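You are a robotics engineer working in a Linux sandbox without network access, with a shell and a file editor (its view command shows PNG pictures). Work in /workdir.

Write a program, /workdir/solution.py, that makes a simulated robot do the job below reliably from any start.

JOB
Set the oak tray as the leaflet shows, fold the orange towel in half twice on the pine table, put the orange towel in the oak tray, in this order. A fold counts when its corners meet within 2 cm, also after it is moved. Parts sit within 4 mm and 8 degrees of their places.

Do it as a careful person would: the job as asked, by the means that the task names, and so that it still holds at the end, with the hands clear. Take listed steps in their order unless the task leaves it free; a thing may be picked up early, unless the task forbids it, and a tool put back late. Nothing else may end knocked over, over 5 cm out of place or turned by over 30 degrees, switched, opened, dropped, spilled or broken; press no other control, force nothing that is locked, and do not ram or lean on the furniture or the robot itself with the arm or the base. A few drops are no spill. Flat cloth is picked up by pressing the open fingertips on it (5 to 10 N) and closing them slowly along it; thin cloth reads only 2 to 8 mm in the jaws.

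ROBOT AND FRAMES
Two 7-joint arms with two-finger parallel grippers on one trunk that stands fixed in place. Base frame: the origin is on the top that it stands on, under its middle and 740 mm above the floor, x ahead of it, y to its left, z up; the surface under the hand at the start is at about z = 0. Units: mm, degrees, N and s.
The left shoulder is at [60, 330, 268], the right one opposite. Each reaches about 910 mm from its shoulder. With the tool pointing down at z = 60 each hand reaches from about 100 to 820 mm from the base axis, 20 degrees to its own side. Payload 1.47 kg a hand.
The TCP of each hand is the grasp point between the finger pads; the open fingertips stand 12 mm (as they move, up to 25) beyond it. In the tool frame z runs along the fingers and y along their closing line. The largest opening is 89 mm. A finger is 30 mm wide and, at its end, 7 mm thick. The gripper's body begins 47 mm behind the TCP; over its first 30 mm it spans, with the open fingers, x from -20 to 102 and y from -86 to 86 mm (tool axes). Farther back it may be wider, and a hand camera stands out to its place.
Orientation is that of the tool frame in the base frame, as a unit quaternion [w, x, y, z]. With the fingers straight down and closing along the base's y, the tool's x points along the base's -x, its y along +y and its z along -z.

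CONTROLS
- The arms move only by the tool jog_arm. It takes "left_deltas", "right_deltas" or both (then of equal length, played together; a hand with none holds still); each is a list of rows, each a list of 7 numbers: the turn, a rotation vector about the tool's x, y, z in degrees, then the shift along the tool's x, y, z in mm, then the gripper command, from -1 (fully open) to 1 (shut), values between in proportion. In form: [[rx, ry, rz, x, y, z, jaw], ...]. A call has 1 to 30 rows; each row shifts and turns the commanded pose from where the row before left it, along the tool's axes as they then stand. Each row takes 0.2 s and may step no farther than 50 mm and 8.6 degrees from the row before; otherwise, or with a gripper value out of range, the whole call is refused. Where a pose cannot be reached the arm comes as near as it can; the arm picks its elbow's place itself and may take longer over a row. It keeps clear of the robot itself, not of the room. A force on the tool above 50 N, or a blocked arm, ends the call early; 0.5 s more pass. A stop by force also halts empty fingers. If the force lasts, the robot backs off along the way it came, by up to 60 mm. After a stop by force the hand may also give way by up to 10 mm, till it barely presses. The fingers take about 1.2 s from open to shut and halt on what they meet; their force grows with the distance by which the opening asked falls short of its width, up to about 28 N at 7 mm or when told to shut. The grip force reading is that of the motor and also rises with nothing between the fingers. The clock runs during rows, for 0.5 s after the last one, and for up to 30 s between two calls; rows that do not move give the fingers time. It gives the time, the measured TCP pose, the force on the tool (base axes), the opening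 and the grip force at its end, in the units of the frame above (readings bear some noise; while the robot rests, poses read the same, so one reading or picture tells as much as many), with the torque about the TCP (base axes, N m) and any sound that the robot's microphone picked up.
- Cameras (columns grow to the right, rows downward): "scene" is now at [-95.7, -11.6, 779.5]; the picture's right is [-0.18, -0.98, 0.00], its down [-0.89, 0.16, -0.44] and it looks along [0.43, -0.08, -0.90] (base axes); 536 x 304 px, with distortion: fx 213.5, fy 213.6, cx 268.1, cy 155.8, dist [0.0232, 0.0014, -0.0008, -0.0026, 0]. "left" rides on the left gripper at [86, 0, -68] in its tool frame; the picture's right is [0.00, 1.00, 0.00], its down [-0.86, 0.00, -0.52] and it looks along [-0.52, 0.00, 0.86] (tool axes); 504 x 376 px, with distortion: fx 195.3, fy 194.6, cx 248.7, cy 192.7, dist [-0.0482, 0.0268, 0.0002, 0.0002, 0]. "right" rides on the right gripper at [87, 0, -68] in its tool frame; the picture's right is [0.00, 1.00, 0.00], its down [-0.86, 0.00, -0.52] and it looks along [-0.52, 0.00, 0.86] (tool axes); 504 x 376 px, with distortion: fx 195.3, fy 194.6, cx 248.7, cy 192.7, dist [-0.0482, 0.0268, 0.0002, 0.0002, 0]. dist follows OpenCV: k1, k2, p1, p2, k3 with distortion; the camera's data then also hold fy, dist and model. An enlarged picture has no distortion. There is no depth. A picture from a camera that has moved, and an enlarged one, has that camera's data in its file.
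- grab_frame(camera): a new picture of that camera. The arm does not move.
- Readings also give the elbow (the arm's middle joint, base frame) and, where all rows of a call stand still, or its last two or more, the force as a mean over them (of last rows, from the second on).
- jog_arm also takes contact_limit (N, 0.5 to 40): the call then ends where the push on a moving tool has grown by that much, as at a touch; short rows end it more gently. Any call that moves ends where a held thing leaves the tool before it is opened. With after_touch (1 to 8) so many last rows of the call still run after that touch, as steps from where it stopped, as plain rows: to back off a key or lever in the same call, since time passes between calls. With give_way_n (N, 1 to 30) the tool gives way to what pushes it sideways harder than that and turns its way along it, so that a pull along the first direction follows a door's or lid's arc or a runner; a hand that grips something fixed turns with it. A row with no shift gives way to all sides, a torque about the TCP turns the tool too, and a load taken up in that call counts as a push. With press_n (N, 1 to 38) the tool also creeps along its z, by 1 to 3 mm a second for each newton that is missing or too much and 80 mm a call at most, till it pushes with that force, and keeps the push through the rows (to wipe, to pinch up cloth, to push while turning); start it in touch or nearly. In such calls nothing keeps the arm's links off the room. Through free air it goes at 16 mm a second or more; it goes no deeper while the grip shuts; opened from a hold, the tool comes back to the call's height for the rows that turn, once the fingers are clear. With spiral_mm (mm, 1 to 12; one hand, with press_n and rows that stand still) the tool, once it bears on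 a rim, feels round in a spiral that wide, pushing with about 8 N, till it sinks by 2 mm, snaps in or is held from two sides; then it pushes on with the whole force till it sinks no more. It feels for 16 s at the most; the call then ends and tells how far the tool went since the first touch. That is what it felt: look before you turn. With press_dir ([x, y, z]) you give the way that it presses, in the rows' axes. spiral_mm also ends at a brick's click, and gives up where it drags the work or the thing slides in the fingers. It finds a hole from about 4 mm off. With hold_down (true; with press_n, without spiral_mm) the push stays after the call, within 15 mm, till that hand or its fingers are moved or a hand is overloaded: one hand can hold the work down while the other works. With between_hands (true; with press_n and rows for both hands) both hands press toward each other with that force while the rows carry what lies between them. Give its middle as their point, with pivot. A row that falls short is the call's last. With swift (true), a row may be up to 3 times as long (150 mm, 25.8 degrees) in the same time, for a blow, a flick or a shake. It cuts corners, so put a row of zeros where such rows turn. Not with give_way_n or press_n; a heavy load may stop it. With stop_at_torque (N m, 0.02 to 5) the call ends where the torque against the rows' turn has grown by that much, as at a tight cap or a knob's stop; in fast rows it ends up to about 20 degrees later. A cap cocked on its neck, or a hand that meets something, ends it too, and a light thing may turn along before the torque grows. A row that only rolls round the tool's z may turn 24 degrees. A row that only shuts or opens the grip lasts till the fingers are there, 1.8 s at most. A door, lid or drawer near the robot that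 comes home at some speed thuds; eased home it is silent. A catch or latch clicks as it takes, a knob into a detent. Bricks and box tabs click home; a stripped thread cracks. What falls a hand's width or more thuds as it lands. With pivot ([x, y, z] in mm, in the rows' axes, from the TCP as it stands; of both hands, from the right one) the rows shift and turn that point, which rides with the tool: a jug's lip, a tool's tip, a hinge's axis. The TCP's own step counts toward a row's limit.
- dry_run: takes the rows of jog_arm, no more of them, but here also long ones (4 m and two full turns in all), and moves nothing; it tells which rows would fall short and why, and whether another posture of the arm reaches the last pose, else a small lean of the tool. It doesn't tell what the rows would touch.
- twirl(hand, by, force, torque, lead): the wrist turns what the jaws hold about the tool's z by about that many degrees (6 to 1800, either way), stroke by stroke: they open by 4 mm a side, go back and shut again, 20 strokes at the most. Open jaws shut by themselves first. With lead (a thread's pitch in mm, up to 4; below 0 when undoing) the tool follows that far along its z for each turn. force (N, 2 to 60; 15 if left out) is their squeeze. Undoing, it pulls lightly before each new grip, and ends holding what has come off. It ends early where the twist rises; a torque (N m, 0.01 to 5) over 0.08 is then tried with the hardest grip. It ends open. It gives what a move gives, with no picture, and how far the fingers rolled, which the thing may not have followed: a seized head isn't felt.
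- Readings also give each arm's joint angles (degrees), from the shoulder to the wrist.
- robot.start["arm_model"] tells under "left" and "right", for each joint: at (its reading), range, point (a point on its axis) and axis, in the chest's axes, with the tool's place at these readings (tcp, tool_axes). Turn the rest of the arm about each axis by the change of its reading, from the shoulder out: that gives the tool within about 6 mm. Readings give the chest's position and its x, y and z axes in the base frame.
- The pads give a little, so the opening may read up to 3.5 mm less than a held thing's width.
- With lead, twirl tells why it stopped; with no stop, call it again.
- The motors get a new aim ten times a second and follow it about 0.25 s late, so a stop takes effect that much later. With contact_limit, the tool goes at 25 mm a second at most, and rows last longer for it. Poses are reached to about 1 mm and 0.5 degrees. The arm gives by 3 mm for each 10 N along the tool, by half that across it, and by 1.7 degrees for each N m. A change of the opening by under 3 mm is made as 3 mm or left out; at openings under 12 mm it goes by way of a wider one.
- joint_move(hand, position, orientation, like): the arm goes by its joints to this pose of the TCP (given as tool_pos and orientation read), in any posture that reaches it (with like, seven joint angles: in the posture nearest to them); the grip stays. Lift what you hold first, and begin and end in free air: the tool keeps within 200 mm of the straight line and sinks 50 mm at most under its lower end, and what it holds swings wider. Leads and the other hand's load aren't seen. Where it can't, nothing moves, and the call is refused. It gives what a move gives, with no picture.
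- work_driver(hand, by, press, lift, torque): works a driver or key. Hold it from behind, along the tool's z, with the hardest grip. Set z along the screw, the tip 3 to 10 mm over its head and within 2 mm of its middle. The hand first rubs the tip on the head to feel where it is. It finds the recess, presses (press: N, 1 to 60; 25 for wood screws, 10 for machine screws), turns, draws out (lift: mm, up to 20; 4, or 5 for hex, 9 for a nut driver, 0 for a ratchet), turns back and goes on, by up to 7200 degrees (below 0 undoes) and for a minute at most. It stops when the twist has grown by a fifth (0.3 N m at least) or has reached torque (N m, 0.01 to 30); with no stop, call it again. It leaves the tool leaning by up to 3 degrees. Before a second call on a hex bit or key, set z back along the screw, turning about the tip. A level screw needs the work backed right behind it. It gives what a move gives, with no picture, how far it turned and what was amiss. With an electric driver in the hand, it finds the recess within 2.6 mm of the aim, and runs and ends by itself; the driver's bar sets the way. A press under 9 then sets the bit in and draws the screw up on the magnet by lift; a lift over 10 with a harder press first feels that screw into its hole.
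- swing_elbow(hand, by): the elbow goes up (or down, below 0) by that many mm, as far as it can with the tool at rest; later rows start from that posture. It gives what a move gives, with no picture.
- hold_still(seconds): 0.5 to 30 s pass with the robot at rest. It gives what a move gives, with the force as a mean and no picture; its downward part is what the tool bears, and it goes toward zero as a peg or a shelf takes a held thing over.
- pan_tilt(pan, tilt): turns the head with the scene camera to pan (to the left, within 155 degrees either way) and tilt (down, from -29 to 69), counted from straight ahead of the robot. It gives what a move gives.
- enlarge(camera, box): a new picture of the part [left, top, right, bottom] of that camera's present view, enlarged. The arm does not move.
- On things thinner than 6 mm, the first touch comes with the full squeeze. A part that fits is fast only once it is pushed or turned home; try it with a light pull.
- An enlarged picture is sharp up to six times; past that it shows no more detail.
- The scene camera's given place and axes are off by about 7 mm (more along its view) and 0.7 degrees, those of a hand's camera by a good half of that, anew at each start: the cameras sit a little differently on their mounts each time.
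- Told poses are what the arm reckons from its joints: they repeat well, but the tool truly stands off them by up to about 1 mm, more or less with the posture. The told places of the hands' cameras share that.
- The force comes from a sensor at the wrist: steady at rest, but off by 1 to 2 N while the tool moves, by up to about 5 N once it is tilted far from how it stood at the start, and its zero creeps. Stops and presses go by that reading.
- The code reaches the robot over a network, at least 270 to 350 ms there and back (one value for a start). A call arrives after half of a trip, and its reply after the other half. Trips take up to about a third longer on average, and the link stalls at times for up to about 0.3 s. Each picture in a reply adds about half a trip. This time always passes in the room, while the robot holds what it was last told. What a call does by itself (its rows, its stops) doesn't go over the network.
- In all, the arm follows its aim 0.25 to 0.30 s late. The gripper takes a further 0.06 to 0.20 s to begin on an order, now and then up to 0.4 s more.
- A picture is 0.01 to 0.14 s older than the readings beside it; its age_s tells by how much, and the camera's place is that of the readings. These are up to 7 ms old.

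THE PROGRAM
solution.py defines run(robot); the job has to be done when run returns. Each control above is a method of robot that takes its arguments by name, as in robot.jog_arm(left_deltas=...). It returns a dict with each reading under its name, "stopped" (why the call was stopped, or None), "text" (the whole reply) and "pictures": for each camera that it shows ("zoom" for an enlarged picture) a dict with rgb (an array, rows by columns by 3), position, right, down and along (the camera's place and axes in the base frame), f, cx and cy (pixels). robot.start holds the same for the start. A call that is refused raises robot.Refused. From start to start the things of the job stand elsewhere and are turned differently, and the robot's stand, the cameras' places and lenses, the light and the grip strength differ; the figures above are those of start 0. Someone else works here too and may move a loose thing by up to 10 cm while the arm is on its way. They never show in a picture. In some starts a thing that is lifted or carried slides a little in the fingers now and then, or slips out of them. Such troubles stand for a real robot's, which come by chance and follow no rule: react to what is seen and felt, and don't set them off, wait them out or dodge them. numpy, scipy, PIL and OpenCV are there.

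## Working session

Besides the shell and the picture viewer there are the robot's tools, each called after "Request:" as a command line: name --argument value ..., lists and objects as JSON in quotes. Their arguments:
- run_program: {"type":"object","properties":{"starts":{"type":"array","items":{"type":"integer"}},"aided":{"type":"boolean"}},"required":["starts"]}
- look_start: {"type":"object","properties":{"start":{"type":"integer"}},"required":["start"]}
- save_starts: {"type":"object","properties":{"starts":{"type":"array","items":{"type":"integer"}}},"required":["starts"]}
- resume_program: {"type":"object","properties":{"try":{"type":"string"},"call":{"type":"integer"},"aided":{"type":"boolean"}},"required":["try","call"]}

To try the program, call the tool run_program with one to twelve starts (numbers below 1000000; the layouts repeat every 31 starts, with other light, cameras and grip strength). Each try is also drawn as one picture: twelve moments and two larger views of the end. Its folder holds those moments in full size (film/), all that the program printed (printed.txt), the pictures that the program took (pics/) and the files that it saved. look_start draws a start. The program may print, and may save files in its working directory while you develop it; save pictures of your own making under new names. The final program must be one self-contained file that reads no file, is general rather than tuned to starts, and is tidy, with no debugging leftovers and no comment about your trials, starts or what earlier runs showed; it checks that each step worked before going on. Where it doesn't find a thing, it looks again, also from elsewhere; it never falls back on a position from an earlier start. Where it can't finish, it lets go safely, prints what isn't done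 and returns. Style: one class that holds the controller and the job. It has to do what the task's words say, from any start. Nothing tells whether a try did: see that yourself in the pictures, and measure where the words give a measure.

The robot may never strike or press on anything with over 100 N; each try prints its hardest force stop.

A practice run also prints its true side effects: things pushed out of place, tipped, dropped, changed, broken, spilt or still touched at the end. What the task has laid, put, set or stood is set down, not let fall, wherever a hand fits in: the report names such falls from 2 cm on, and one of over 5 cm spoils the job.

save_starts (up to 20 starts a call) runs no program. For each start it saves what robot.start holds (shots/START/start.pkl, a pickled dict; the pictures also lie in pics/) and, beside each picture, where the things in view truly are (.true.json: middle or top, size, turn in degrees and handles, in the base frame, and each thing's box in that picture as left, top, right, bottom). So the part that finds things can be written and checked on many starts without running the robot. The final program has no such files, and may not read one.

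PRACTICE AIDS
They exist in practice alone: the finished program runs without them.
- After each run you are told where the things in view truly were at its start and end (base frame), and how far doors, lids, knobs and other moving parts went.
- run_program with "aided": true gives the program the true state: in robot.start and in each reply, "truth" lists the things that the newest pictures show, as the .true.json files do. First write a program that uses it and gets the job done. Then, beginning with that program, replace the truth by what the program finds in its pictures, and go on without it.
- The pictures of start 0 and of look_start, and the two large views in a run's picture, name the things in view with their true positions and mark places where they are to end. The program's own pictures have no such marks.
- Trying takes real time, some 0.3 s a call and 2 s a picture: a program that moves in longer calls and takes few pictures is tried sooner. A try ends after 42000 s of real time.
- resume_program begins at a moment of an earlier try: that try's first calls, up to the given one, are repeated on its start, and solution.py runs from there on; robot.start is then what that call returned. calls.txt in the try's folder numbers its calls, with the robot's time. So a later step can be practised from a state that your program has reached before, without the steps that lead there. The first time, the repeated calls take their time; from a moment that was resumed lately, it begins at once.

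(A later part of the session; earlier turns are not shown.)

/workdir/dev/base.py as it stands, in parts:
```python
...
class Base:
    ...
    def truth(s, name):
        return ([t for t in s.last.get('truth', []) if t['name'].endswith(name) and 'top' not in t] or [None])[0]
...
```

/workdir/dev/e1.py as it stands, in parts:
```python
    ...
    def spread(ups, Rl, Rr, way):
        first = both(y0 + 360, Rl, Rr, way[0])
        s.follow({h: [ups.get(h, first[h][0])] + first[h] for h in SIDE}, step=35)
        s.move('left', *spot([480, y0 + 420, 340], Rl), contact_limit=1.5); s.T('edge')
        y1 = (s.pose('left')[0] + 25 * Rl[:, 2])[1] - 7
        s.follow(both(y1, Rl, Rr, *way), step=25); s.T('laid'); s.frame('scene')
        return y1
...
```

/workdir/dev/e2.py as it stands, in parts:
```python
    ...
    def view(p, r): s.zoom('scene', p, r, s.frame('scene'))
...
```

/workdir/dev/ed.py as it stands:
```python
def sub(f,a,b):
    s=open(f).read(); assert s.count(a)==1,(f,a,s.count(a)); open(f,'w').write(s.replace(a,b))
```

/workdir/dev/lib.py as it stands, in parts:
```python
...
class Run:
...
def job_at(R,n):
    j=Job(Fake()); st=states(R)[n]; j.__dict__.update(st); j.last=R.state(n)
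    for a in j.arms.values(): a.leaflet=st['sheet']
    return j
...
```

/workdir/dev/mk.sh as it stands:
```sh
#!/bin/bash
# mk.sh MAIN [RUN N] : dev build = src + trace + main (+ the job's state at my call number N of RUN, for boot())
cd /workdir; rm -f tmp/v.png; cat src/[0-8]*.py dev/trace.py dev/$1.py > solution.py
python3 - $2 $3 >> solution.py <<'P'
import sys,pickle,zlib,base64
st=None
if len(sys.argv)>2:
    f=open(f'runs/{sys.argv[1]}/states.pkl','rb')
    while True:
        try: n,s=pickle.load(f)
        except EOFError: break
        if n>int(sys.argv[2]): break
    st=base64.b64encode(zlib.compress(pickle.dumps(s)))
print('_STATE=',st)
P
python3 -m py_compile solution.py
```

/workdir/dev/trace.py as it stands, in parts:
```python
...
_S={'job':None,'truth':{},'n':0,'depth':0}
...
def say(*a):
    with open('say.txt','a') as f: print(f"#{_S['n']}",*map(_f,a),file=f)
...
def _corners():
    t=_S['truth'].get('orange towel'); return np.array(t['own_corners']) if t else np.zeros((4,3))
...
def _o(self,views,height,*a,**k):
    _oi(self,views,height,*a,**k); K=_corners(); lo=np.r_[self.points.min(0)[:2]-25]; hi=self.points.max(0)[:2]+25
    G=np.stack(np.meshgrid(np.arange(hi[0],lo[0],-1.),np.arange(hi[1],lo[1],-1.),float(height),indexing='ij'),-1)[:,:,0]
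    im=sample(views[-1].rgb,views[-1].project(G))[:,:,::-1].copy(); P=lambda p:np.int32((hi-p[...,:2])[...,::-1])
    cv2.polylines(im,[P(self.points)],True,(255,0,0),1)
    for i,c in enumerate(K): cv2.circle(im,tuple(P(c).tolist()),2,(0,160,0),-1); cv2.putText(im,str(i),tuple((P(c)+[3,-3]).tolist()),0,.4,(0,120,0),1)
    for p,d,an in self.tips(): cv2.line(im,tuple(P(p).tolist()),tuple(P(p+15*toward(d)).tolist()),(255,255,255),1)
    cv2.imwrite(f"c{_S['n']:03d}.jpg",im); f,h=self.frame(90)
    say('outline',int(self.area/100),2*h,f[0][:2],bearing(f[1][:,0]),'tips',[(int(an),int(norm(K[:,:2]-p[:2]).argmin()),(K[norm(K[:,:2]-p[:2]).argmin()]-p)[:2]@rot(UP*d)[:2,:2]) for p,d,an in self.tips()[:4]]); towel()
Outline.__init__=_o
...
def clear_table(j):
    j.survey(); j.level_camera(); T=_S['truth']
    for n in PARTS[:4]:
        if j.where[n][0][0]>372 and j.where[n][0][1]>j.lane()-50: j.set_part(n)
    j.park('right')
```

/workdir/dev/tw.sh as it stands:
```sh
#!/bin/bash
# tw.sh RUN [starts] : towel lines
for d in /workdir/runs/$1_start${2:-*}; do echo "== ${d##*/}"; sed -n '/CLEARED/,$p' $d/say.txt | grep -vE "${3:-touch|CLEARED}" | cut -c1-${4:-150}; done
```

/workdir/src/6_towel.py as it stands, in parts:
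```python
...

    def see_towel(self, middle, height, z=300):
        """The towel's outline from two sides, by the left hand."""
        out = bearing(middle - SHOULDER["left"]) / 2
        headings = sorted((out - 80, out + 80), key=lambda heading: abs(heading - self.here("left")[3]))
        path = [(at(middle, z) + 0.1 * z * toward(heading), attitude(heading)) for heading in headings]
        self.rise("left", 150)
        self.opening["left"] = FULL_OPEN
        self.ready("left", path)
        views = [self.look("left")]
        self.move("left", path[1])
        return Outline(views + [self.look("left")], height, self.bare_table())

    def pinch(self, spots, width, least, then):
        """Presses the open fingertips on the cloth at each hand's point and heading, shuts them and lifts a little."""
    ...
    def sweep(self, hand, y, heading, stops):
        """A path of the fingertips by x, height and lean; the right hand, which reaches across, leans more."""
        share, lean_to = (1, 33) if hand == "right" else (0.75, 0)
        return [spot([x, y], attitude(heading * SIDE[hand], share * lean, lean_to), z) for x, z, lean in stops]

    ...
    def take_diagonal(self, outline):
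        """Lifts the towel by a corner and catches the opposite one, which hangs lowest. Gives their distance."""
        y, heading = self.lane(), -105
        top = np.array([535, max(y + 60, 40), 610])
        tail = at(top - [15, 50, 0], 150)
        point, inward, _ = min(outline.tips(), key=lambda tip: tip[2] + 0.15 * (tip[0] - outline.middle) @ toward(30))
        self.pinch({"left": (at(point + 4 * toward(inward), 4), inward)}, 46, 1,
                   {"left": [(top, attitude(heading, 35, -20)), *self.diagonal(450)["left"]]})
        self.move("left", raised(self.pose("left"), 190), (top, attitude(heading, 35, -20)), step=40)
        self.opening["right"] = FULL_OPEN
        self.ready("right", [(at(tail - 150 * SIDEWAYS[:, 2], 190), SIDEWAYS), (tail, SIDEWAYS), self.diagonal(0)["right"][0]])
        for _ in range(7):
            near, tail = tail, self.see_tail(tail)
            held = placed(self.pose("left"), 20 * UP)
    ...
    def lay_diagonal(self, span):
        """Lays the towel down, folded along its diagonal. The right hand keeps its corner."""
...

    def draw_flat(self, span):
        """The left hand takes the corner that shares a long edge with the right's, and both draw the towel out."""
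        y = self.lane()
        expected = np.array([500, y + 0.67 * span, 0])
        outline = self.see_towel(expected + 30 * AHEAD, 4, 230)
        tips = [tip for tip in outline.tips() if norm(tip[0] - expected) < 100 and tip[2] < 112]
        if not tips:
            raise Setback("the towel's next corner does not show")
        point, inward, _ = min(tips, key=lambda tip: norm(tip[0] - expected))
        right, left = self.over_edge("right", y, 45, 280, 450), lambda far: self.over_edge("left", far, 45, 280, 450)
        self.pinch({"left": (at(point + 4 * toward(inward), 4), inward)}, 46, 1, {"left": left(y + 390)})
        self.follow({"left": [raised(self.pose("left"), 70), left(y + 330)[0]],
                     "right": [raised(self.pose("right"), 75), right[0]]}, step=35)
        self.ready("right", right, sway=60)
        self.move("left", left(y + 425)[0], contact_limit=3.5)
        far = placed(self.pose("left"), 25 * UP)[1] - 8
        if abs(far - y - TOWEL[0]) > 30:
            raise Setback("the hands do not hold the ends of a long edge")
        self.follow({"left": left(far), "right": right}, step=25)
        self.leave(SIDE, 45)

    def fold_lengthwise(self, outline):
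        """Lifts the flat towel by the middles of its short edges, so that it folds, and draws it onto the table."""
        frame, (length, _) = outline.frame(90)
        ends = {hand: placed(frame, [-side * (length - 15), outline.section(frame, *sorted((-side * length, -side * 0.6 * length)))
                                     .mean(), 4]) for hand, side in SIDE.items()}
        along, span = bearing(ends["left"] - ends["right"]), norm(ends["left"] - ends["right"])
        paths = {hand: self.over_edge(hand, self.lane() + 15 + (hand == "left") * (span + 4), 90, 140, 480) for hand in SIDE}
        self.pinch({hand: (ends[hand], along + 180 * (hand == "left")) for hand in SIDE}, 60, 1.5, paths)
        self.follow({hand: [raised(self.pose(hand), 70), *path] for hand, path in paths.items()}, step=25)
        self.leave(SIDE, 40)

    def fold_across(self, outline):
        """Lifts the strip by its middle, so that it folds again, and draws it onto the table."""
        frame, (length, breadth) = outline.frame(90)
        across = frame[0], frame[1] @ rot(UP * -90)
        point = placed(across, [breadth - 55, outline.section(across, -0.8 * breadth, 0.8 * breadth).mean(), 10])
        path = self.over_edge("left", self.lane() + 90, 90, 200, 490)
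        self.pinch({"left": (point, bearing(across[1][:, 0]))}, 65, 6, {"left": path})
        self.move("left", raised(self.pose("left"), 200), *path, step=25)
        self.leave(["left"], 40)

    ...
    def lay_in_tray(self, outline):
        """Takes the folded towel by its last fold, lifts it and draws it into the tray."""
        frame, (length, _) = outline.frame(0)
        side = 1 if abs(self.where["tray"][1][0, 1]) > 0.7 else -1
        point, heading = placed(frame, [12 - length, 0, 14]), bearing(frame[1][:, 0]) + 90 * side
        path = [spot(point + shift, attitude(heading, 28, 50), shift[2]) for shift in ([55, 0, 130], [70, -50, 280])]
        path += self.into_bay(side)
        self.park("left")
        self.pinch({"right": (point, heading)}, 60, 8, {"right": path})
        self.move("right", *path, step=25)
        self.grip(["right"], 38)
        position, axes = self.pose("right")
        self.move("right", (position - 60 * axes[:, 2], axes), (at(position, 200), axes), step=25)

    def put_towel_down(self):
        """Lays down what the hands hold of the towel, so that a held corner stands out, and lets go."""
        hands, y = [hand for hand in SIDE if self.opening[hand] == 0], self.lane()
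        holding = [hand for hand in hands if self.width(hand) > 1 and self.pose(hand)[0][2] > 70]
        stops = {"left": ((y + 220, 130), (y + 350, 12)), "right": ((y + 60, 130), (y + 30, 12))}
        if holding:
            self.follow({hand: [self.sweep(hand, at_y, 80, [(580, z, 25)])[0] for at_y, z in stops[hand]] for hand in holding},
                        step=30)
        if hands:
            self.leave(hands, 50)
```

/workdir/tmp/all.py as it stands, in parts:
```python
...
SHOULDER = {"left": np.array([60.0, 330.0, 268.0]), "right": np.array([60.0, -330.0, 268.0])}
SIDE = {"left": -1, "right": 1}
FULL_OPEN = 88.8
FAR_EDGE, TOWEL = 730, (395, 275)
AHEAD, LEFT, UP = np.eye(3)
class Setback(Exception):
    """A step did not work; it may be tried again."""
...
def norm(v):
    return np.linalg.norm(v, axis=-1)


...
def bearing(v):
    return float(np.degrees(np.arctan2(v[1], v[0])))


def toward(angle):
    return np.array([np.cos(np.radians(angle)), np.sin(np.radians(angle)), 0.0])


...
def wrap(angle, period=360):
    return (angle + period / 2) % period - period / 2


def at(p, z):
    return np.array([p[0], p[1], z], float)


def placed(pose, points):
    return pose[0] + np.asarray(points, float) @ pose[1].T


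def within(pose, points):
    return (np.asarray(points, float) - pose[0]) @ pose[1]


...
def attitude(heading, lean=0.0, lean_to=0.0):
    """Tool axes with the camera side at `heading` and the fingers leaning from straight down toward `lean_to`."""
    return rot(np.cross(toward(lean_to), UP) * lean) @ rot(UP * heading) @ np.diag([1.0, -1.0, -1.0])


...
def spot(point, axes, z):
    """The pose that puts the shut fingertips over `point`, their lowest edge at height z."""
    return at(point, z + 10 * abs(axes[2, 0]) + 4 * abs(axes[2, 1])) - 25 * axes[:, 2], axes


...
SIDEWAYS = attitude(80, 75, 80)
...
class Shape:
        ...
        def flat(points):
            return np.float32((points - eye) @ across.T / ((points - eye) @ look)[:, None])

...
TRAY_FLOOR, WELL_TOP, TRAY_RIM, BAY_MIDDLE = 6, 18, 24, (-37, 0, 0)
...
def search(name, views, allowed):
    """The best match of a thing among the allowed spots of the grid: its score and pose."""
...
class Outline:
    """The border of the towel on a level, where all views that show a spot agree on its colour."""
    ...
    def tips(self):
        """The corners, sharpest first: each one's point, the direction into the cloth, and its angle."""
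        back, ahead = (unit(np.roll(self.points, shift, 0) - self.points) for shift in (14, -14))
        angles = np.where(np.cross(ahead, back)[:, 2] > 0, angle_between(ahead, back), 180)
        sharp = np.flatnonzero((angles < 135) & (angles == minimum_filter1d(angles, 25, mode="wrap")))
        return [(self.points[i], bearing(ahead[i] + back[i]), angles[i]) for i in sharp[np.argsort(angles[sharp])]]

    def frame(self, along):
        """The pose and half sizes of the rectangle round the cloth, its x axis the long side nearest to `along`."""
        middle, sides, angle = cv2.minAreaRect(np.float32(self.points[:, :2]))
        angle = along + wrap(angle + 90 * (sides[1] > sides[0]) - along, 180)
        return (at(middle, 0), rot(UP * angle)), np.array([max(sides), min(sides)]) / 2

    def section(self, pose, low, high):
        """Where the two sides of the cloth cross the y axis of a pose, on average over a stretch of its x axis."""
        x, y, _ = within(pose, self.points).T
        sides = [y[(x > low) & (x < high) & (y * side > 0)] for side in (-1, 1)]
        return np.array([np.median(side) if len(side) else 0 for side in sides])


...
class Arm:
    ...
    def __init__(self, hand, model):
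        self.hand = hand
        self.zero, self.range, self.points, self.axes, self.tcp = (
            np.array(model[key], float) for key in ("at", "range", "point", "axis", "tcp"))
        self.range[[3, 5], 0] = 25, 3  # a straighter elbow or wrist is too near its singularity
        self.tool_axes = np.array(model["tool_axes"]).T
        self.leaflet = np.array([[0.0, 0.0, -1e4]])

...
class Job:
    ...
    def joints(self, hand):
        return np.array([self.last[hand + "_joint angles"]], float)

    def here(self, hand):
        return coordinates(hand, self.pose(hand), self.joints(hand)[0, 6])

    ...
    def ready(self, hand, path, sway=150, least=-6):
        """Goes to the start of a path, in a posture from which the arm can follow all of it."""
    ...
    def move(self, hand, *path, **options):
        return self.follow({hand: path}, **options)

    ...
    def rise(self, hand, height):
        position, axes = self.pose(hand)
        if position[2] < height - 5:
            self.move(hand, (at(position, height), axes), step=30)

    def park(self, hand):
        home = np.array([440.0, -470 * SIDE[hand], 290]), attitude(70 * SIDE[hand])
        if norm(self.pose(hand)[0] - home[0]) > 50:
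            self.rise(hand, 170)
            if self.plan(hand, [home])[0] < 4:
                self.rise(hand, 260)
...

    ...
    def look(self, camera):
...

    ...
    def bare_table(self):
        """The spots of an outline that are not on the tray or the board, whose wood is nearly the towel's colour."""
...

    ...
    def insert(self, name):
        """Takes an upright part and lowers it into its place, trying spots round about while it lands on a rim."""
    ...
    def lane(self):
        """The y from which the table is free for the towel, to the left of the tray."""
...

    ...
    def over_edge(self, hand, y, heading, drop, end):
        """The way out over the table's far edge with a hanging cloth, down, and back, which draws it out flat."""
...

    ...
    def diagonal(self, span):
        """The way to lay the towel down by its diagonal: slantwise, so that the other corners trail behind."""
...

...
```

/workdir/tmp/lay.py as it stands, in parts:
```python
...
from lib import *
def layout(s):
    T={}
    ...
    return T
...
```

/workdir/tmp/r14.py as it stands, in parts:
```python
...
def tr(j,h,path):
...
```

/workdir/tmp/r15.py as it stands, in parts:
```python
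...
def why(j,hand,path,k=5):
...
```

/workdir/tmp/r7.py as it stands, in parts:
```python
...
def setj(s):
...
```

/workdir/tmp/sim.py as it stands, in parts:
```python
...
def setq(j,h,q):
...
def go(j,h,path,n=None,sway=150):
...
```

```bash
cd /workdir && cat > tmp/r16.py <<'E'
from r15 import *
for s,n in ((2,86),(16,86)):
    j=job_at(Run(f'042_start{s}'),n); y=j.lane(); P=j.diagonal(450)['right']+j.over_edge('right',y,45,280,450)
    print(s,y,j.where['leaflet'][0],bearing(j.where['leaflet'][1][:,0])); why(j,'right',P); tr(j,'right',P)
E
cd tmp && python3 r16.py 2>&1 | tail -50 || true; cd /workdir; python3 -c "
import sys; sys.path.insert(0,'tmp'); exec(open('tmp/r16.py').read())" | head -60
```

```text
Traceback (most recent call last):
  File "/workdir/tmp/r16.py", line 3, in <module>
    j=job_at(Run(f'042_start{s}'),n); y=j.lane(); P=j.diagonal(450)['right']+j.over_edge('right',y,45,280,450)
             ~~~^^^^^^^^^^^^^^^^^
  File "/workdir/dev/lib.py", line 22, in __init__
    s.d=d if d.startswith('runs') else 'runs/'+d; s.log={r['n']:r for r in log(s.d)}
                                                                           ~~~^^^^^
  File "/workdir/dev/data.py", line 11, in log
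    def log(run): return [json.loads(l) for l in open(run+'/log.jsonl')]
                                                 ~~~~^^^^^^^^^^^^^^^^^^
FileNotFoundError: [Errno 2] No such file or directory: 'runs/042_start2/log.jsonl'
2 -17.035529182757756 [169.9 -57.6   0. ] 0.30056081278533586
now [ 146   54 -127  131   57   61  -71] -8.503258386732682
[123 -62 -52 129 -71  77  17] [21 25] [  28  -75   17 -161]
[121 -60 -52 129 -69  74  16] [21 24] [  28  -72   17 -161]
[115 -54 -51 130 -64  68  14] [20 20] [  28  -67   16 -163]
[111 -50 -50 130 -61  64  12] [18 15] [  28  -65   15 -163]
[109 -48 -50 131 -59  62  11] [18 11] [  28  -65   15 -164]
[419 -37 347] [124 -63 -52 130 -71  77  17] [ 51  24 199 257 291]
[409 -24 255] [124 -64 -62 140 -82  69  25] [ 41  24 163 201 279]
[439 -24 215] [125 -64 -71 139 -89  64  25] [ 42  24 160 208 262]
[607 -25 138] [ 138  -72  -95  116 -105   51   15] [ 37  24 202 308 164]
[686 -26  51] [ 147  -83 -105   99 -117   41   12] [ 28  23 193 342  60]
[626 -26 356] [139 -63 -74 103 -85  64  26] [ 36  24 219 422 272]
[735 -27 325] [149 -70 -84  85 -92  55  18] [ 26  23 202 492 234]
[737 -27  75] [ 150  -86 -103   89 -117   37   31] [ 25  22 183 388  63]
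[666 -26  46] [ 145  -83 -105  103 -120   42   40] [ 30  23 192 321  58]
[442 -22  37] [ 139  -72  -98  134 -103   61   54] [ 36  24 143 148 114]
16 -56.35247316836245 [164.9 -32.7   0. ] -1.226820825216528
now [ 150   51 -128  131   54   58  -69] -0.10717763706865924
[121 -60 -52 129 -69  74  16] [39 29] [  43  -73   14 -164]
[123 -61 -52 129 -70  76  17] [39 27] [  43  -75   14 -163]
[115 -54 -51 130 -64  68  14] [39 24] [  43  -67   14 -164]
[111 -50 -50 130 -61  64  12] [39 17] [  43  -65   14 -165]
[109 -48 -50 131 -59  62  11] [39 14] [  43  -64   14 -165]
[419 -37 347] [121 -60 -52 130 -69  75  16] [ 51  39 214 262 302]
[409 -64 255] [114 -66 -59 144 -79  67  21] [ 37  39 180 207 270]
[439 -64 215] [116 -66 -69 143 -87  62  21] [ 38  39 179 213 259]
[607 -65 138] [ 131  -72  -94  119 -104   49   12] [ 44  39 219 314 162]
[686 -65  51] [ 141  -83 -105  102 -117   40    9] [ 33  39 218 349  59]
[626 -65 356] [131 -64 -72 106 -83  62  23] [ 44  39 253 428 272]
[735 -66 325] [143 -70 -83  89 -89  54  15] [ 32  39 236 498 235]
[737 -66  75] [ 144  -86 -103   93 -116   35   29] [ 30  39 219 395  61]
[666 -65  46] [ 139  -83 -105  106 -119   40   37] [ 33  39 210 328  56]
[442 -61  37] [ 131  -70  -98  139 -103   58   51] [ 42  39 150 153 113]
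```

```bash
cd /workdir && cat > tmp/r17.py <<'E'
from sim import *
from r15 import why
for s in (2,16,3,15,17):
    R=Run(f'042_start{s}'); n=[k for k,r in R.log.items() if 'left_tool_pos' in r and r['left_tool_pos'][2]>590][0]
    for lim in (None,0):
        j=job_at(R,n); y=j.lane(); h='right'; tail=np.array([520,max(y+60,40)-50,150]); j.opening[h]=88.8
        if lim is not None: j.arms[h].range[1,1]=lim
        P=[(at(tail-150*SIDEWAYS[:,2],190),SIDEWAYS),(tail,SIDEWAYS),j.diagonal(0)[h][0]]; D=j.over_edge(h,y,45,280,450)
        if s==2 and lim==0: why(j,h,P,3); why(j,h,P+j.diagonal(0)[h]+D,3)
        q0=j.joints(h)[0]; o=[go(j,h,P)]
        o+=[go(j,h,j.diagonal(0)[h]+D,5,50)]; go(j,h,D[:1]); o+=[go(j,h,D,None,60)]
        print(s,lim,np.int32(q0[:3]),*o,sep=' | ')
print(j.arms['right'].range.T)
E
python3 tmp/r17.py
```

```text
2 | None | [ 41 -25 -51] |  21 L2 135,-11 |  -9 L0 152, 49 |  16 L4 134,-46
now [ 41 -25 -51 120 -20  76 -72] 7.351877620091699
[  91 -108  -96  139  -57   38  -50] [14  7] [28 44 78 44]
[  91 -105  -96  140  -54   35  -52] [16  5] [28 48 79 46]
[  91 -113  -95  139  -61   42  -48] [7 2] [28 38 76 43]
now [ 41 -25 -51 120 -20  76 -72] 7.351877620091699
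[  91 -108  -96  139  -57   38  -50] [14  7] [28 44 78 44]
[  91 -106  -96  139  -54   36  -52] [ 11 -10] [28 48 78 45]
[  92 -101  -97  140  -49   33  -55] [  6 -34] [28 54 80 47]
2 | 0 | [ 41 -25 -51] |   7 L1  92,-109 |  11 L0 109,-48 |  12 L0 133,-39
16 | None | [ 51 -31 -57] |  21 L2 136,-11 |   1 L0 153, 49 |  16 L1 126,-46
16 | 0 | [ 51 -31 -57] |   8 L1  91,-108 |  11 L0 109,-48 |  12 L0 125,-43
3 | None | [ 44 -26 -54] |  21 L2 136,-11 |  -3 L0 153, 49 |  13 L1 128,-42
3 | 0 | [ 44 -26 -54] |   8 L1  91,-108 |  10 L0 109,-48 |  11 L0 128,-41
15 | None | [ 15 -17 -31] |  16 L1   3,  8 |  17 L4 116,-54 |  18 L0 138,-49
15 | 0 | [ 15 -17 -31] |   8 L2  76,-61 |  17 L1 116,-54 |  18 L0 138,-49
17 | None | [ 24 -19 -38] |  19 L1   1,  9 |   8 L4 124,-63 |   8 L0 156,-57
17 | 0 | [ 24 -19 -38] |  -2 L2  76,-62 |   8 L1 124,-63 |   8 L0 156,-57
[[-175. -116. -175.   25. -175.    3. -175.]
 [ 175.    0.  175.  181.  175.  178.  175.]]
```

```bash
cd /workdir && cat > tmp/r17.py <<'E'
from sim import *
for s in (26,2,7,16,3,29,5,21,15,18,27,17):
    for q in ([41,-25,-51,120,-20,76,-72.],[16,-16,-31,121,-9,73,-82.]):
        j=setj(s); y=j.lane(); h='right'; setq(j,h,np.array([q])); tail=np.array([520,max(y+60,40)-50,150])
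        j.arms[h].range[1,1]=28
        P=[(at(tail-150*SIDEWAYS[:,2],190),SIDEWAYS),(tail,SIDEWAYS),j.diagonal(0)[h][0]]; D=j.over_edge(h,y,45,280,450)
        o=[go(j,h,P)]; j.opening[h]=0
        o+=[go(j,h,j.diagonal(0)[h]+D,5,50)]; go(j,h,D[:1]); o+=[go(j,h,D,None,60)]
        print(s,int(y),*o,sep=' | ')
E
python3 tmp/r17.py
```

```text
26 | -73 |   8 L1  91,-108 |  13 L0 109,-48 |  14 L0 123,-45
26 | -73 |   8 L1   4,  9 |  17 L4 111,-50 |  18 L0 124,-49
2 | -16 |   7 L1  92,-109 |  11 L0 109,-48 |  12 L0 133,-39
2 | -16 |   8 L1   7,  9 |  18 L4 114,-52 |  18 L0 134,-47
7 | 12 |   8 L1  97,-108 |  17 L1 119,-57 |  17 L0 142,-53
7 | 12 |   7 L1   8,  8 |  17 L4 119,-57 |  17 L0 142,-53
16 | -55 |   8 L1  91,-108 |  11 L0 109,-48 |  12 L0 125,-43
16 | -55 |   8 L1  16,  9 |  17 L4 112,-50 |  18 L0 127,-48
3 | -43 |   8 L1  91,-108 |  17 L1 112,-50 |  17 L0 129,-47
3 | -43 |   8 L1  16,  9 |  17 L4 112,-50 |  17 L0 129,-47
29 | 40 |   7 L1 101,-107 |  15 L1 124,-63 |  15 L0 148,-59
29 | 40 |   5 L1  15,  8 |  15 L4 124,-63 |  15 L0 148,-59
5 | 55 |   5 L1 104,-106 |  12 L1 124,-63 |  12 L0 151,-58
5 | 55 |   4 L1  14,  9 |  12 L4 124,-63 |  12 L0 151,-58
21 | 40 |   7 L1 101,-107 |  15 L1 124,-63 |  15 L0 148,-59
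21 | 40 |   5 L1  15,  8 |  15 L4 124,-63 |  15 L0 148,-59
15 | 0 |   7 L1   7,  8 |  17 L4 116,-54 |  17 L0 138,-49
15 | 0 |   7 L1   7,  8 |  17 L4 116,-54 |  17 L0 138,-49
18 | 70 |   4 L1 106,-110 |   8 L0 121,-60 |  10 L1 155,-60
18 | 70 |   3 L1  19,  9 |   9 L4 124,-63 |   9 L0 154,-57
27 | 47 |   6 L1 103,-107 |  14 L1 124,-63 |  14 L0 150,-58
27 | 47 |   5 L1  14,  8 |  14 L4 124,-63 |  14 L0 150,-58
17 | 79 |   3 L1 108,-110 |   6 L0 122,-60 |   6 L0 156,-53
17 | 79 |   3 L1  20,  9 |   7 L4 124,-63 |   8 L0 156,-56
```

```bash
cd /workdir && dev/tw.sh 042 17 "outline|TOWEL|tail" | tail -12; cat src/5_tray.py | sed -n 150,243p; grep -n -E "^(BAY|TRAY|WELL)" src/*.py; python3 - <<'E'
import json
L=[json.loads(l) for l in open('/workdir/runs/042_start17/log.jsonl')]
t=[t for r in L for t in r.get('truth',[]) if t['name']=='orange towel'][-1]; print(t)
E
```

```text
#103 touch l [510.8, 381.5, 26.8] [-2.0,-1.1,8.3]
#105 grip [l,4.3,28.0]
#109 touch l [627.0, 452.4, 356.5] [-.20,-2.9,-.50]
#121 touch l [579.7, 421.9, 28.7] [1.4,-.50,5.8]
#122 grip [l,4.9,27.8] [r,4.3,20.6]
#132 RESULT fold1 [-37,-4.0,3.0] [-30,-4.0,11.0]
#135 touch l [577.2, 283.9, 34.3] [-.30,1.0,6.9]
#136 grip [l,9.2,26.0]
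#145 RESULT fold2 37 [[-4,18,3],[-2,6,23],[4,-18,4],[2,-7,3]]
#151 touch r [474.0, 191.4, 38.8] [-1.0,-.30,8.1]
#152 grip [r,8.8,27.7]
#153 SETBACK the jaws did not get the towel
            self.press(hand, force)
            if self.pose(hand)[0][2] < home[0][2] + 1:
                break
        self.rise(hand, 150)
        self.opening[hand] = FULL_OPEN

    def level_camera(self):
        """The tray lies on the table, so the height at which it is seen is an error of the right camera's mount."""
        views = self.inspect("tray")
        seen = np.array([placed(fit_wells(view, self.where["tray"], WELLS.values(), True), at(WELLS["teal"], 0))
                         for view in views])
        errors = seen - at(seen.mean(0), 0)
        self.mount["right"][:3] -= np.mean([error @ view.told[1] for error, view in zip(errors, views)], 0)

    def inspect_tray(self):
        """Measures the tray, finely by its empty wells. The parts set in it go along if it has been moved."""
        before = self.where["tray"]
        views = self.inspect("tray")
        level = at(self.where["tray"][0], 0), self.where["tray"][1]
        wells = [well for name, well in WELLS.items() if name not in self.set]
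        first, second = (fit_wells(view, level, wells, False) if wells else level for view in views)
        self.where["tray"] = (first[0] + second[0]) / 2, rot(rotvec(second[1] @ first[1].T) / 2) @ first[1]
        if norm(self.where["tray"][0] - before[0]) > 8:
            for name in self.set:
                self.where[name] = compose(self.where["tray"], compose(inverse(before), self.where[name]))
        return views

    def check_tray(self):
        """Whether all parts show in their places; those that don't are to be set anew."""
        views = self.inspect_tray()
        for view in views:
            view.clear[:] = 1
        for name in set(self.set) - set(self.HOLDER.values()):
            points = placed(self.where[name], 0.9 * SHAPES[name].points)
            if colour_vote(SHAPES[name].colour, views, points[None]).mean() < 0.1:
                self.set.remove(name)
        return len(self.set) == len(PARTS)

    def make_room(self, name):
        """Measures the loose parts near a part anew, and moves one away that is close beside it."""
        gaps = {near: norm(self.where[near][0] - self.where[name][0]) for near in PARTS if near not in (name, *self.set)}
        for near in sorted(gaps, key=gaps.get)[:3]:
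            if gaps[near] < 160:
                self.inspect(near)
            if norm(self.where[near][0] - self.where[name][0]) < 60:
                return self.stand_up(near)

    def set_part(self, name):
        setbacks = pressed = 0
        for attempt in range(14):
            try:
                if setbacks >= 2:
                    setbacks = 0
                    self.make_room(name)
                if name in WELLS and attempt == 0:
                    self.inspect_tray()
                self.inspect(name)
                if name in WELLS and attempt and not self.seated(name):
                    self.inspect_tray()
                off, turn = compose(inverse(self.seat(name)), self.where[name])
                in_mouth = name == "cork" and norm(off[:2]) < 5 and turn[2, 2] > 0.97
                if in_mouth and not (pressed and self.seated(name)):
                    pressed += 1
                    self.press_cork("right")
                elif self.seated(name):
                    return self.set.append(name)
                elif turn[2, 2] < 0.7 or norm((self.where[name][0] - SHOULDER["right"])[:2]) > 690:
                    self.stand_up(name)
                else:
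                    self.insert(name)
            except Setback as setback:
                print(f"Trying again: {setback}")
                setbacks += 1
                self.free_hands()
        raise Setback(f"the {name} is not in its place")

    def free_hands(self):
        for free in self.free_spots(self.held[0])[:40:5] if self.held else ():
            with contextlib.suppress(Setback):
                if self.held:
                    self.set_down(free)
        for hand in SIDE:
            if self.opening[hand] < FULL_OPEN:
                self.let_go(hand, 12 * (self.opening[hand] == 0))

    def set_tray(self):
        self.level_camera()
        for _ in range(3):
            for name in PARTS:
                if name not in self.set:
                    self.set_part(name)
            if self.check_tray():
                return
        raise Setback("the parts do not stay in their places")
src/1_vision.py:65:WELLS = {"yellow": (92, 107, 15.7), "pink": (92, 68, 15.7), "teal": (92, 29, 15.7), "crock": (92, -20, 24),
src/1_vision.py:67:TRAY_FLOOR, WELL_TOP, TRAY_RIM, BAY_MIDDLE = 6, 18, 24, (-37, 0, 0)
{'name': 'orange towel', 'centre': [551.0, 183.0, 13.0], 'corners': [[646.0, 252.0, 3.0], [467.0, 248.0, 14.0], [451.0, 114.0, 23.0], [642.0, 97.0, 4.0]], 'top_z': 42.0, 'own_corners': [[633.0, 133.0, 3.0], [630.0, 122.0, 23.0], [642.0, 97.0, 4.0], [640.0, 108.0, 3.0]], 'lies_open': 0.27}
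```

```bash
cd /workdir && cat > tmp/c1.py <<'E'
from lay import *
print([int(bearing(np.array(t['own_corners'][1])-t['centre']))%360 for t in [layout(s)['orange towel'] for s in range(31)]])
for s in (15,2,4,16,18,27,3,17):
    R=Run(f'042_start{s}'); import re
    n=int(re.search(r'CLEARED\n(?:.*\n)*?#(\d+) outline',open(R.d+'/say.txt').read())[1]); j=job_at(R,n)
    o=Outline([R.view(k) for k in [k for k in R.files if k<=n][-2:]],10,j.bare_table()); K=np.array(R.truth(n,'orange towel')['own_corners'])
    print(s,[('A'*int(norm((K[1]-p)[:2])<12),int(an),int((p-o.middle)@toward(30))) for p,d,an in o.tips() if (p-o.middle)@toward(30)<0])
E
python3 tmp/c1.py
```

```text
[222, 172, 190, 215, 205, 205, 197, 192, 187, 191, 194, 206, 199, 213, 214, 191, 221, 200, 221, 183, 195, 170, 186, 191, 216, 207, 188, 173, 209, 216, 197]
15 [('A', 71, -95), ('', 113, -57)]
2 [('A', 67, -103), ('', 110, -62)]
4 [('A', 70, -114), ('', 115, -84)]
16 [('A', 55, -133), ('', 94, -107), ('', 96, -26), ('', 103, -3)]
18 [('A', 54, -131), ('', 94, -107), ('', 108, -21)]
27 [('A', 58, -68), ('', 101, -23), ('', 108, -7)]
3 [('A', 56, -128), ('', 99, -13), ('', 123, -96)]
17 [('A', 67, -108), ('', 110, -74)]
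```

```bash
cd /workdir && cat > tmp/e.py <<'E'
import sys; sys.path.insert(0,'dev')
from ed import sub
f='src/6_towel.py'
sub('src/3_arm.py','''too near its singularity
''','''too near its singularity
        self.range[1, 1] = 36  # beyond it the elbow can no longer be swung outward
''')
sub(f,'''    def see_towel(self, middle, height, z=300):
        """The towel's outline from two sides, by the left hand."""
        out = bearing(middle - SHOULDER["left"]) / 2
        headings = sorted((out - 80, out + 80), key=lambda heading: abs(heading - self.here("left")[3]))
        path = [(at(middle, z) + 0.1 * z * toward(heading), attitude(heading)) for heading in headings]
        self.rise("left", 150)
        self.opening["left"] = FULL_OPEN
        self.ready("left", path)
        views = [self.look("left")]
        self.move("left", path[1])
        return Outline(views + [self.look("left")], height, self.bare_table())
''','''    def look_down(self, hand, middle, z):
        """Two views of a spot, from opposite sides."""
        out = bearing(middle - SHOULDER[hand]) / 2
        headings = sorted((out - 80, out + 80), key=lambda heading: abs(heading - self.here(hand)[3]))
        path = [(at(middle, z) + 0.1 * z * toward(heading), attitude(heading)) for heading in headings]
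        self.rise(hand, 150)
        self.opening[hand] = FULL_OPEN
        self.ready(hand, path)
        views = [self.look(hand)]
        self.move(hand, path[1])
        return views + [self.look(hand)]

    def see_towel(self, height, z=300):
        """The outline of the towel on the table, seen from above its middle."""
        self.park("right")
        lane = self.lane()
        for middle in (self.cloth.mean(0), (540, lane + 100, 0), (540, lane + 380, 0)):
            with contextlib.suppress(Setback):
                for _ in range(2):
                    over = np.clip(middle, [430, lane + 60, 0], [620, 450, 0])
                    outline = Outline(self.look_down("left", over, z), height, self.bare_table())
                    self.cloth, middle = outline.inside, outline.middle
                    if norm(middle - over) < 110:
                        break
                return outline
        raise Setback("the towel is not to be found")
''')
sub(f,'''key=lambda tip: tip[2] + 0.15 * (tip[0] - outline.middle) @ toward(30))''','''key=lambda tip: abs(tip[2] - 70) + 0.5 * tip[0] @ toward(30))''')
sub(f,'''        outline = self.see_towel(expected + 30 * AHEAD, 4, 230)
''','''        outline = Outline(self.look_down("left", expected + 30 * AHEAD, 230), 4, self.bare_table())
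''')
sub(f,'''        right, left = self.over_edge("right", y, 45, 280, 450), lambda far: self.over_edge("left", far, 45, 280, 450)
        self.pinch({"left": (at(point + 4 * toward(inward), 4), inward)}, 46, 1, {"left": left(y + 390)})
        self.follow''','''        self.draw_flat({"left": (point, inward)})

    def draw_flat(self, corners):
        """Takes up the corners, pulls the long edge between the hands taut and draws the towel out flat."""
        y = self.lane()
        right, left = self.over_edge("right", y, 45, 280, 445), lambda far: self.over_edge("left", far, 45, 280, 445)
        self.pinch({hand: (at(point + 4 * toward(inward), 4), inward) for hand, (point, inward) in corners.items()}, 46, 1,
                   {"left": left(y + 390), "right": right})
        self.follow''')
sub(f,'''    def draw_flat(self, span):
        """The left hand takes''','''    def take_long_edge(self, span):
        """The left hand takes''')
sub(f,'''        y = self.lane()
        expected = np.array([500, y + 0.67 * span, 0])''','''        expected = np.array([500, self.lane() + 0.67 * span, 0])''')
sub(f,'''        if abs(far - y - TOWEL[0]) > 30:''','''        if not -60 < far - y - TOWEL[0] < 15:''')
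sub(f,'''    def fold_lengthwise(self, outline):''','''    def spread(self):
        """Gets the towel to lie open and flat, and gives its outline."""
        on_top = True
        for _ in range(12):
            outline = self.see_towel(4)
            frame, (length, breadth) = outline.frame(90)
            corners = {hand: tip[:2] for hand, side in SIDE.items() for tip in outline.tips()
                       if norm(tip[0] - placed(frame, [-side * length, breadth, 0])) < 25 and 80 < tip[2] < 105}
            if outline.area > 0.95 * np.prod(TOWEL) and outline.area > 0.92 * 4 * length * breadth:
                return outline
            try:
                if len(corners) == 2 and abs(2 * length - TOWEL[0]) < 20 and breadth > 0.4 * TOWEL[1] and not on_top:
                    on_top = True
                    self.draw_flat(corners)
                    continue
                span = self.take_diagonal(outline)
                self.lay_diagonal(span)
                on_top = not on_top
                if not on_top:
                    self.take_long_edge(span)
            except Setback as setback:
                print(f"Trying again: {setback}")
            self.put_towel_down()
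        raise Setback("the towel does not lie flat")

    def fold_lengthwise(self, outline):''')
sub(f,'''60, 8, {"right": path})''','''60, 4, {"right": path})''')
sub(f,'''    def put_towel_down(self):''','''    def out_of_tray(self):
        """Brings the towel back from the tray to the table."""
        middle = placed(self.where["tray"], BAY_MIDDLE)
        heading = wrap(bearing(self.where["tray"][1][:, 0]) - 45, 180) + 45
        path = [spot(middle, attitude(heading), 290), self.sweep("right", self.lane() + 60, 80, [(560, 290, 25)])[0]]
        self.pinch({"right": (at(middle, 25), heading)}, 70, 1, {"right": path})
        self.move("right", *path, step=25)
        self.put_towel_down()

    def put_towel_down(self):''')
sub(f,'''.mean(), 4]) for hand''','''.mean() + self.B1, 4]) for hand''')
sub(f,'''0.8 * breadth).mean(), 10])''','''0.8 * breadth).mean() + self.B2, 10])''')
E
python3 tmp/e.py; cat > dev/m_t.py <<'E'
_S['max']=6
def fine(j,tag,*more):
    k=_corners(); 
    if tag[-1]=='1':
        P=[(0,3),(1,2)]; P.sort(key=lambda p:k[p[0],1]); far=_S['far']
        say('RESULT',tag,*[(k[a]-k[b])*(1 if a in far else -1) for a,b in P],*more)
    else: say('RESULT',tag,max(norm(a-b) for a in k for b in k),(k-k.mean(0)*[1,1,0])[_S['order']].round().astype(int),*more)
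_lv=Job.leave
def _lw(self,hands,width):
    if _S.get('tag'): self.look('scene'); fine(self,'held'+_S.pop('tag'))
    _lv(self,hands,width)
Job.leave=_lw
@guarded
def run(robot):
    j = Job(robot); clear_table(j); say('CLEARED'); y=j.lane()
    for cycle in range(2):
        j.B1,j.B2=8*cycle,0
        try:
            o=j.spread(); k=_corners(); far=np.argsort(k[:,0])[2:].tolist(); _S['far']=far; _S['order']=sorted(range(4),key=lambda i:(k[i,1]>k[:,1].mean(),i in far)); say('FLAT')
            _S['tag']='1'; j.fold_lengthwise(o)
            o=j.see_towel(8); f,(l,b)=o.frame(90); fine(j,'fold1',np.ptp(o.section(f,-l,-.6*l)),np.ptp(o.section(f,.6*l,l)))
            _S['tag']='2'; j.fold_across(o); j.cloth=np.array([[570,y+100,0]])
            o=j.see_towel(12,200); fine(j,'fold2')
            j.lay_in_tray(o)
            V=j.look_down('right',placed(j.where['tray'],BAY_MIDDLE),200); Outline(V,15,norm(Outline.SPOTS-j.where['tray'][0])<260,.72)
            fine(j,'end',within(j.where['tray'],_S['truth']['orange towel']['corners'])[:,:2].astype(int)-BAY_MIDDLE[:2])
            if not cycle: j.out_of_tray(); j.cloth=np.array([[570,y+100,0]])
        except Setback:
            _S['tag']=''; j.put_towel_down()
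E
sed -i "s/for p,d,an in self.tips()\[:4\]\]); towel()/for p,d,an in self.tips()[:4]]); towel()/" dev/trace.py; dev/mk.sh m_t; sed -n '/def take_long_edge/,/def spread/p' src/6_towel.py
```

```text
    def take_long_edge(self, span):
        """The left hand takes the corner that shares a long edge with the right's, and both draw the towel out."""
        expected = np.array([500, self.lane() + 0.67 * span, 0])
        outline = Outline(self.look_down("left", expected + 30 * AHEAD, 230), 4, self.bare_table())
        tips = [tip for tip in outline.tips() if norm(tip[0] - expected) < 100 and tip[2] < 112]
        if not tips:
            raise Setback("the towel's next corner does not show")
        point, inward, _ = min(tips, key=lambda tip: norm(tip[0] - expected))
        self.draw_flat({"left": (point, inward)})

    def draw_flat(self, corners):
        """Takes up the corners, pulls the long edge between the hands taut and draws the towel out flat."""
        y = self.lane()
        right, left = self.over_edge("right", y, 45, 280, 445), lambda far: self.over_edge("left", far, 45, 280, 445)
        self.pinch({hand: (at(point + 4 * toward(inward), 4), inward) for hand, (point, inward) in corners.items()}, 46, 1,
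                   {"left": left(y + 390), "right": right})
        self.follow({"left": [raised(self.pose("left"), 70), left(y + 330)[0]],
                     "right": [raised(self.pose("right"), 75), right[0]]}, step=35)
        self.ready("right", right, sway=60)
        self.move("left", left(y + 425)[0], contact_limit=3.5)
        far = placed(self.pose("left"), 25 * UP)[1] - 8
        if not -60 < far - y - TOWEL[0] < 15:
            raise Setback("the hands do not hold the ends of a long edge")
        self.follow({"left": left(far), "right": right}, step=25)
        self.leave(SIDE, 45)

    def spread(self):
```

```bash
cd /workdir && cat > tmp/e.py <<'E'
import sys; sys.path.insert(0,'dev')
from ed import sub
f='src/6_towel.py'
sub(f,'def see_towel(self, height, z=300):','def see_towel(self, aside, height, z=300):')
sub(f,'''"""The outline of the towel on the table, seen from above its middle."""''','''"""The outline of the towel, seen from above its middle; that is expected so far aside in the lane."""''')
sub(f,'''(self.cloth.mean(0), (540, lane + 100, 0), (540, lane + 380, 0))''','''((565, lane + aside, 0), (520, lane + 80, 0), (520, lane + 380, 0))''')
sub(f,'outline = self.see_towel(4)','outline = self.see_towel(195, 4)')
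f='dev/m_t.py'
sub(f,'j.see_towel(8)','j.see_towel(195,8)'); sub(f,'j.see_towel(12,200)','j.see_towel(100,12,200)')
E
python3 tmp/e.py; dev/mk.sh m_t
```

```text
(no output)
```

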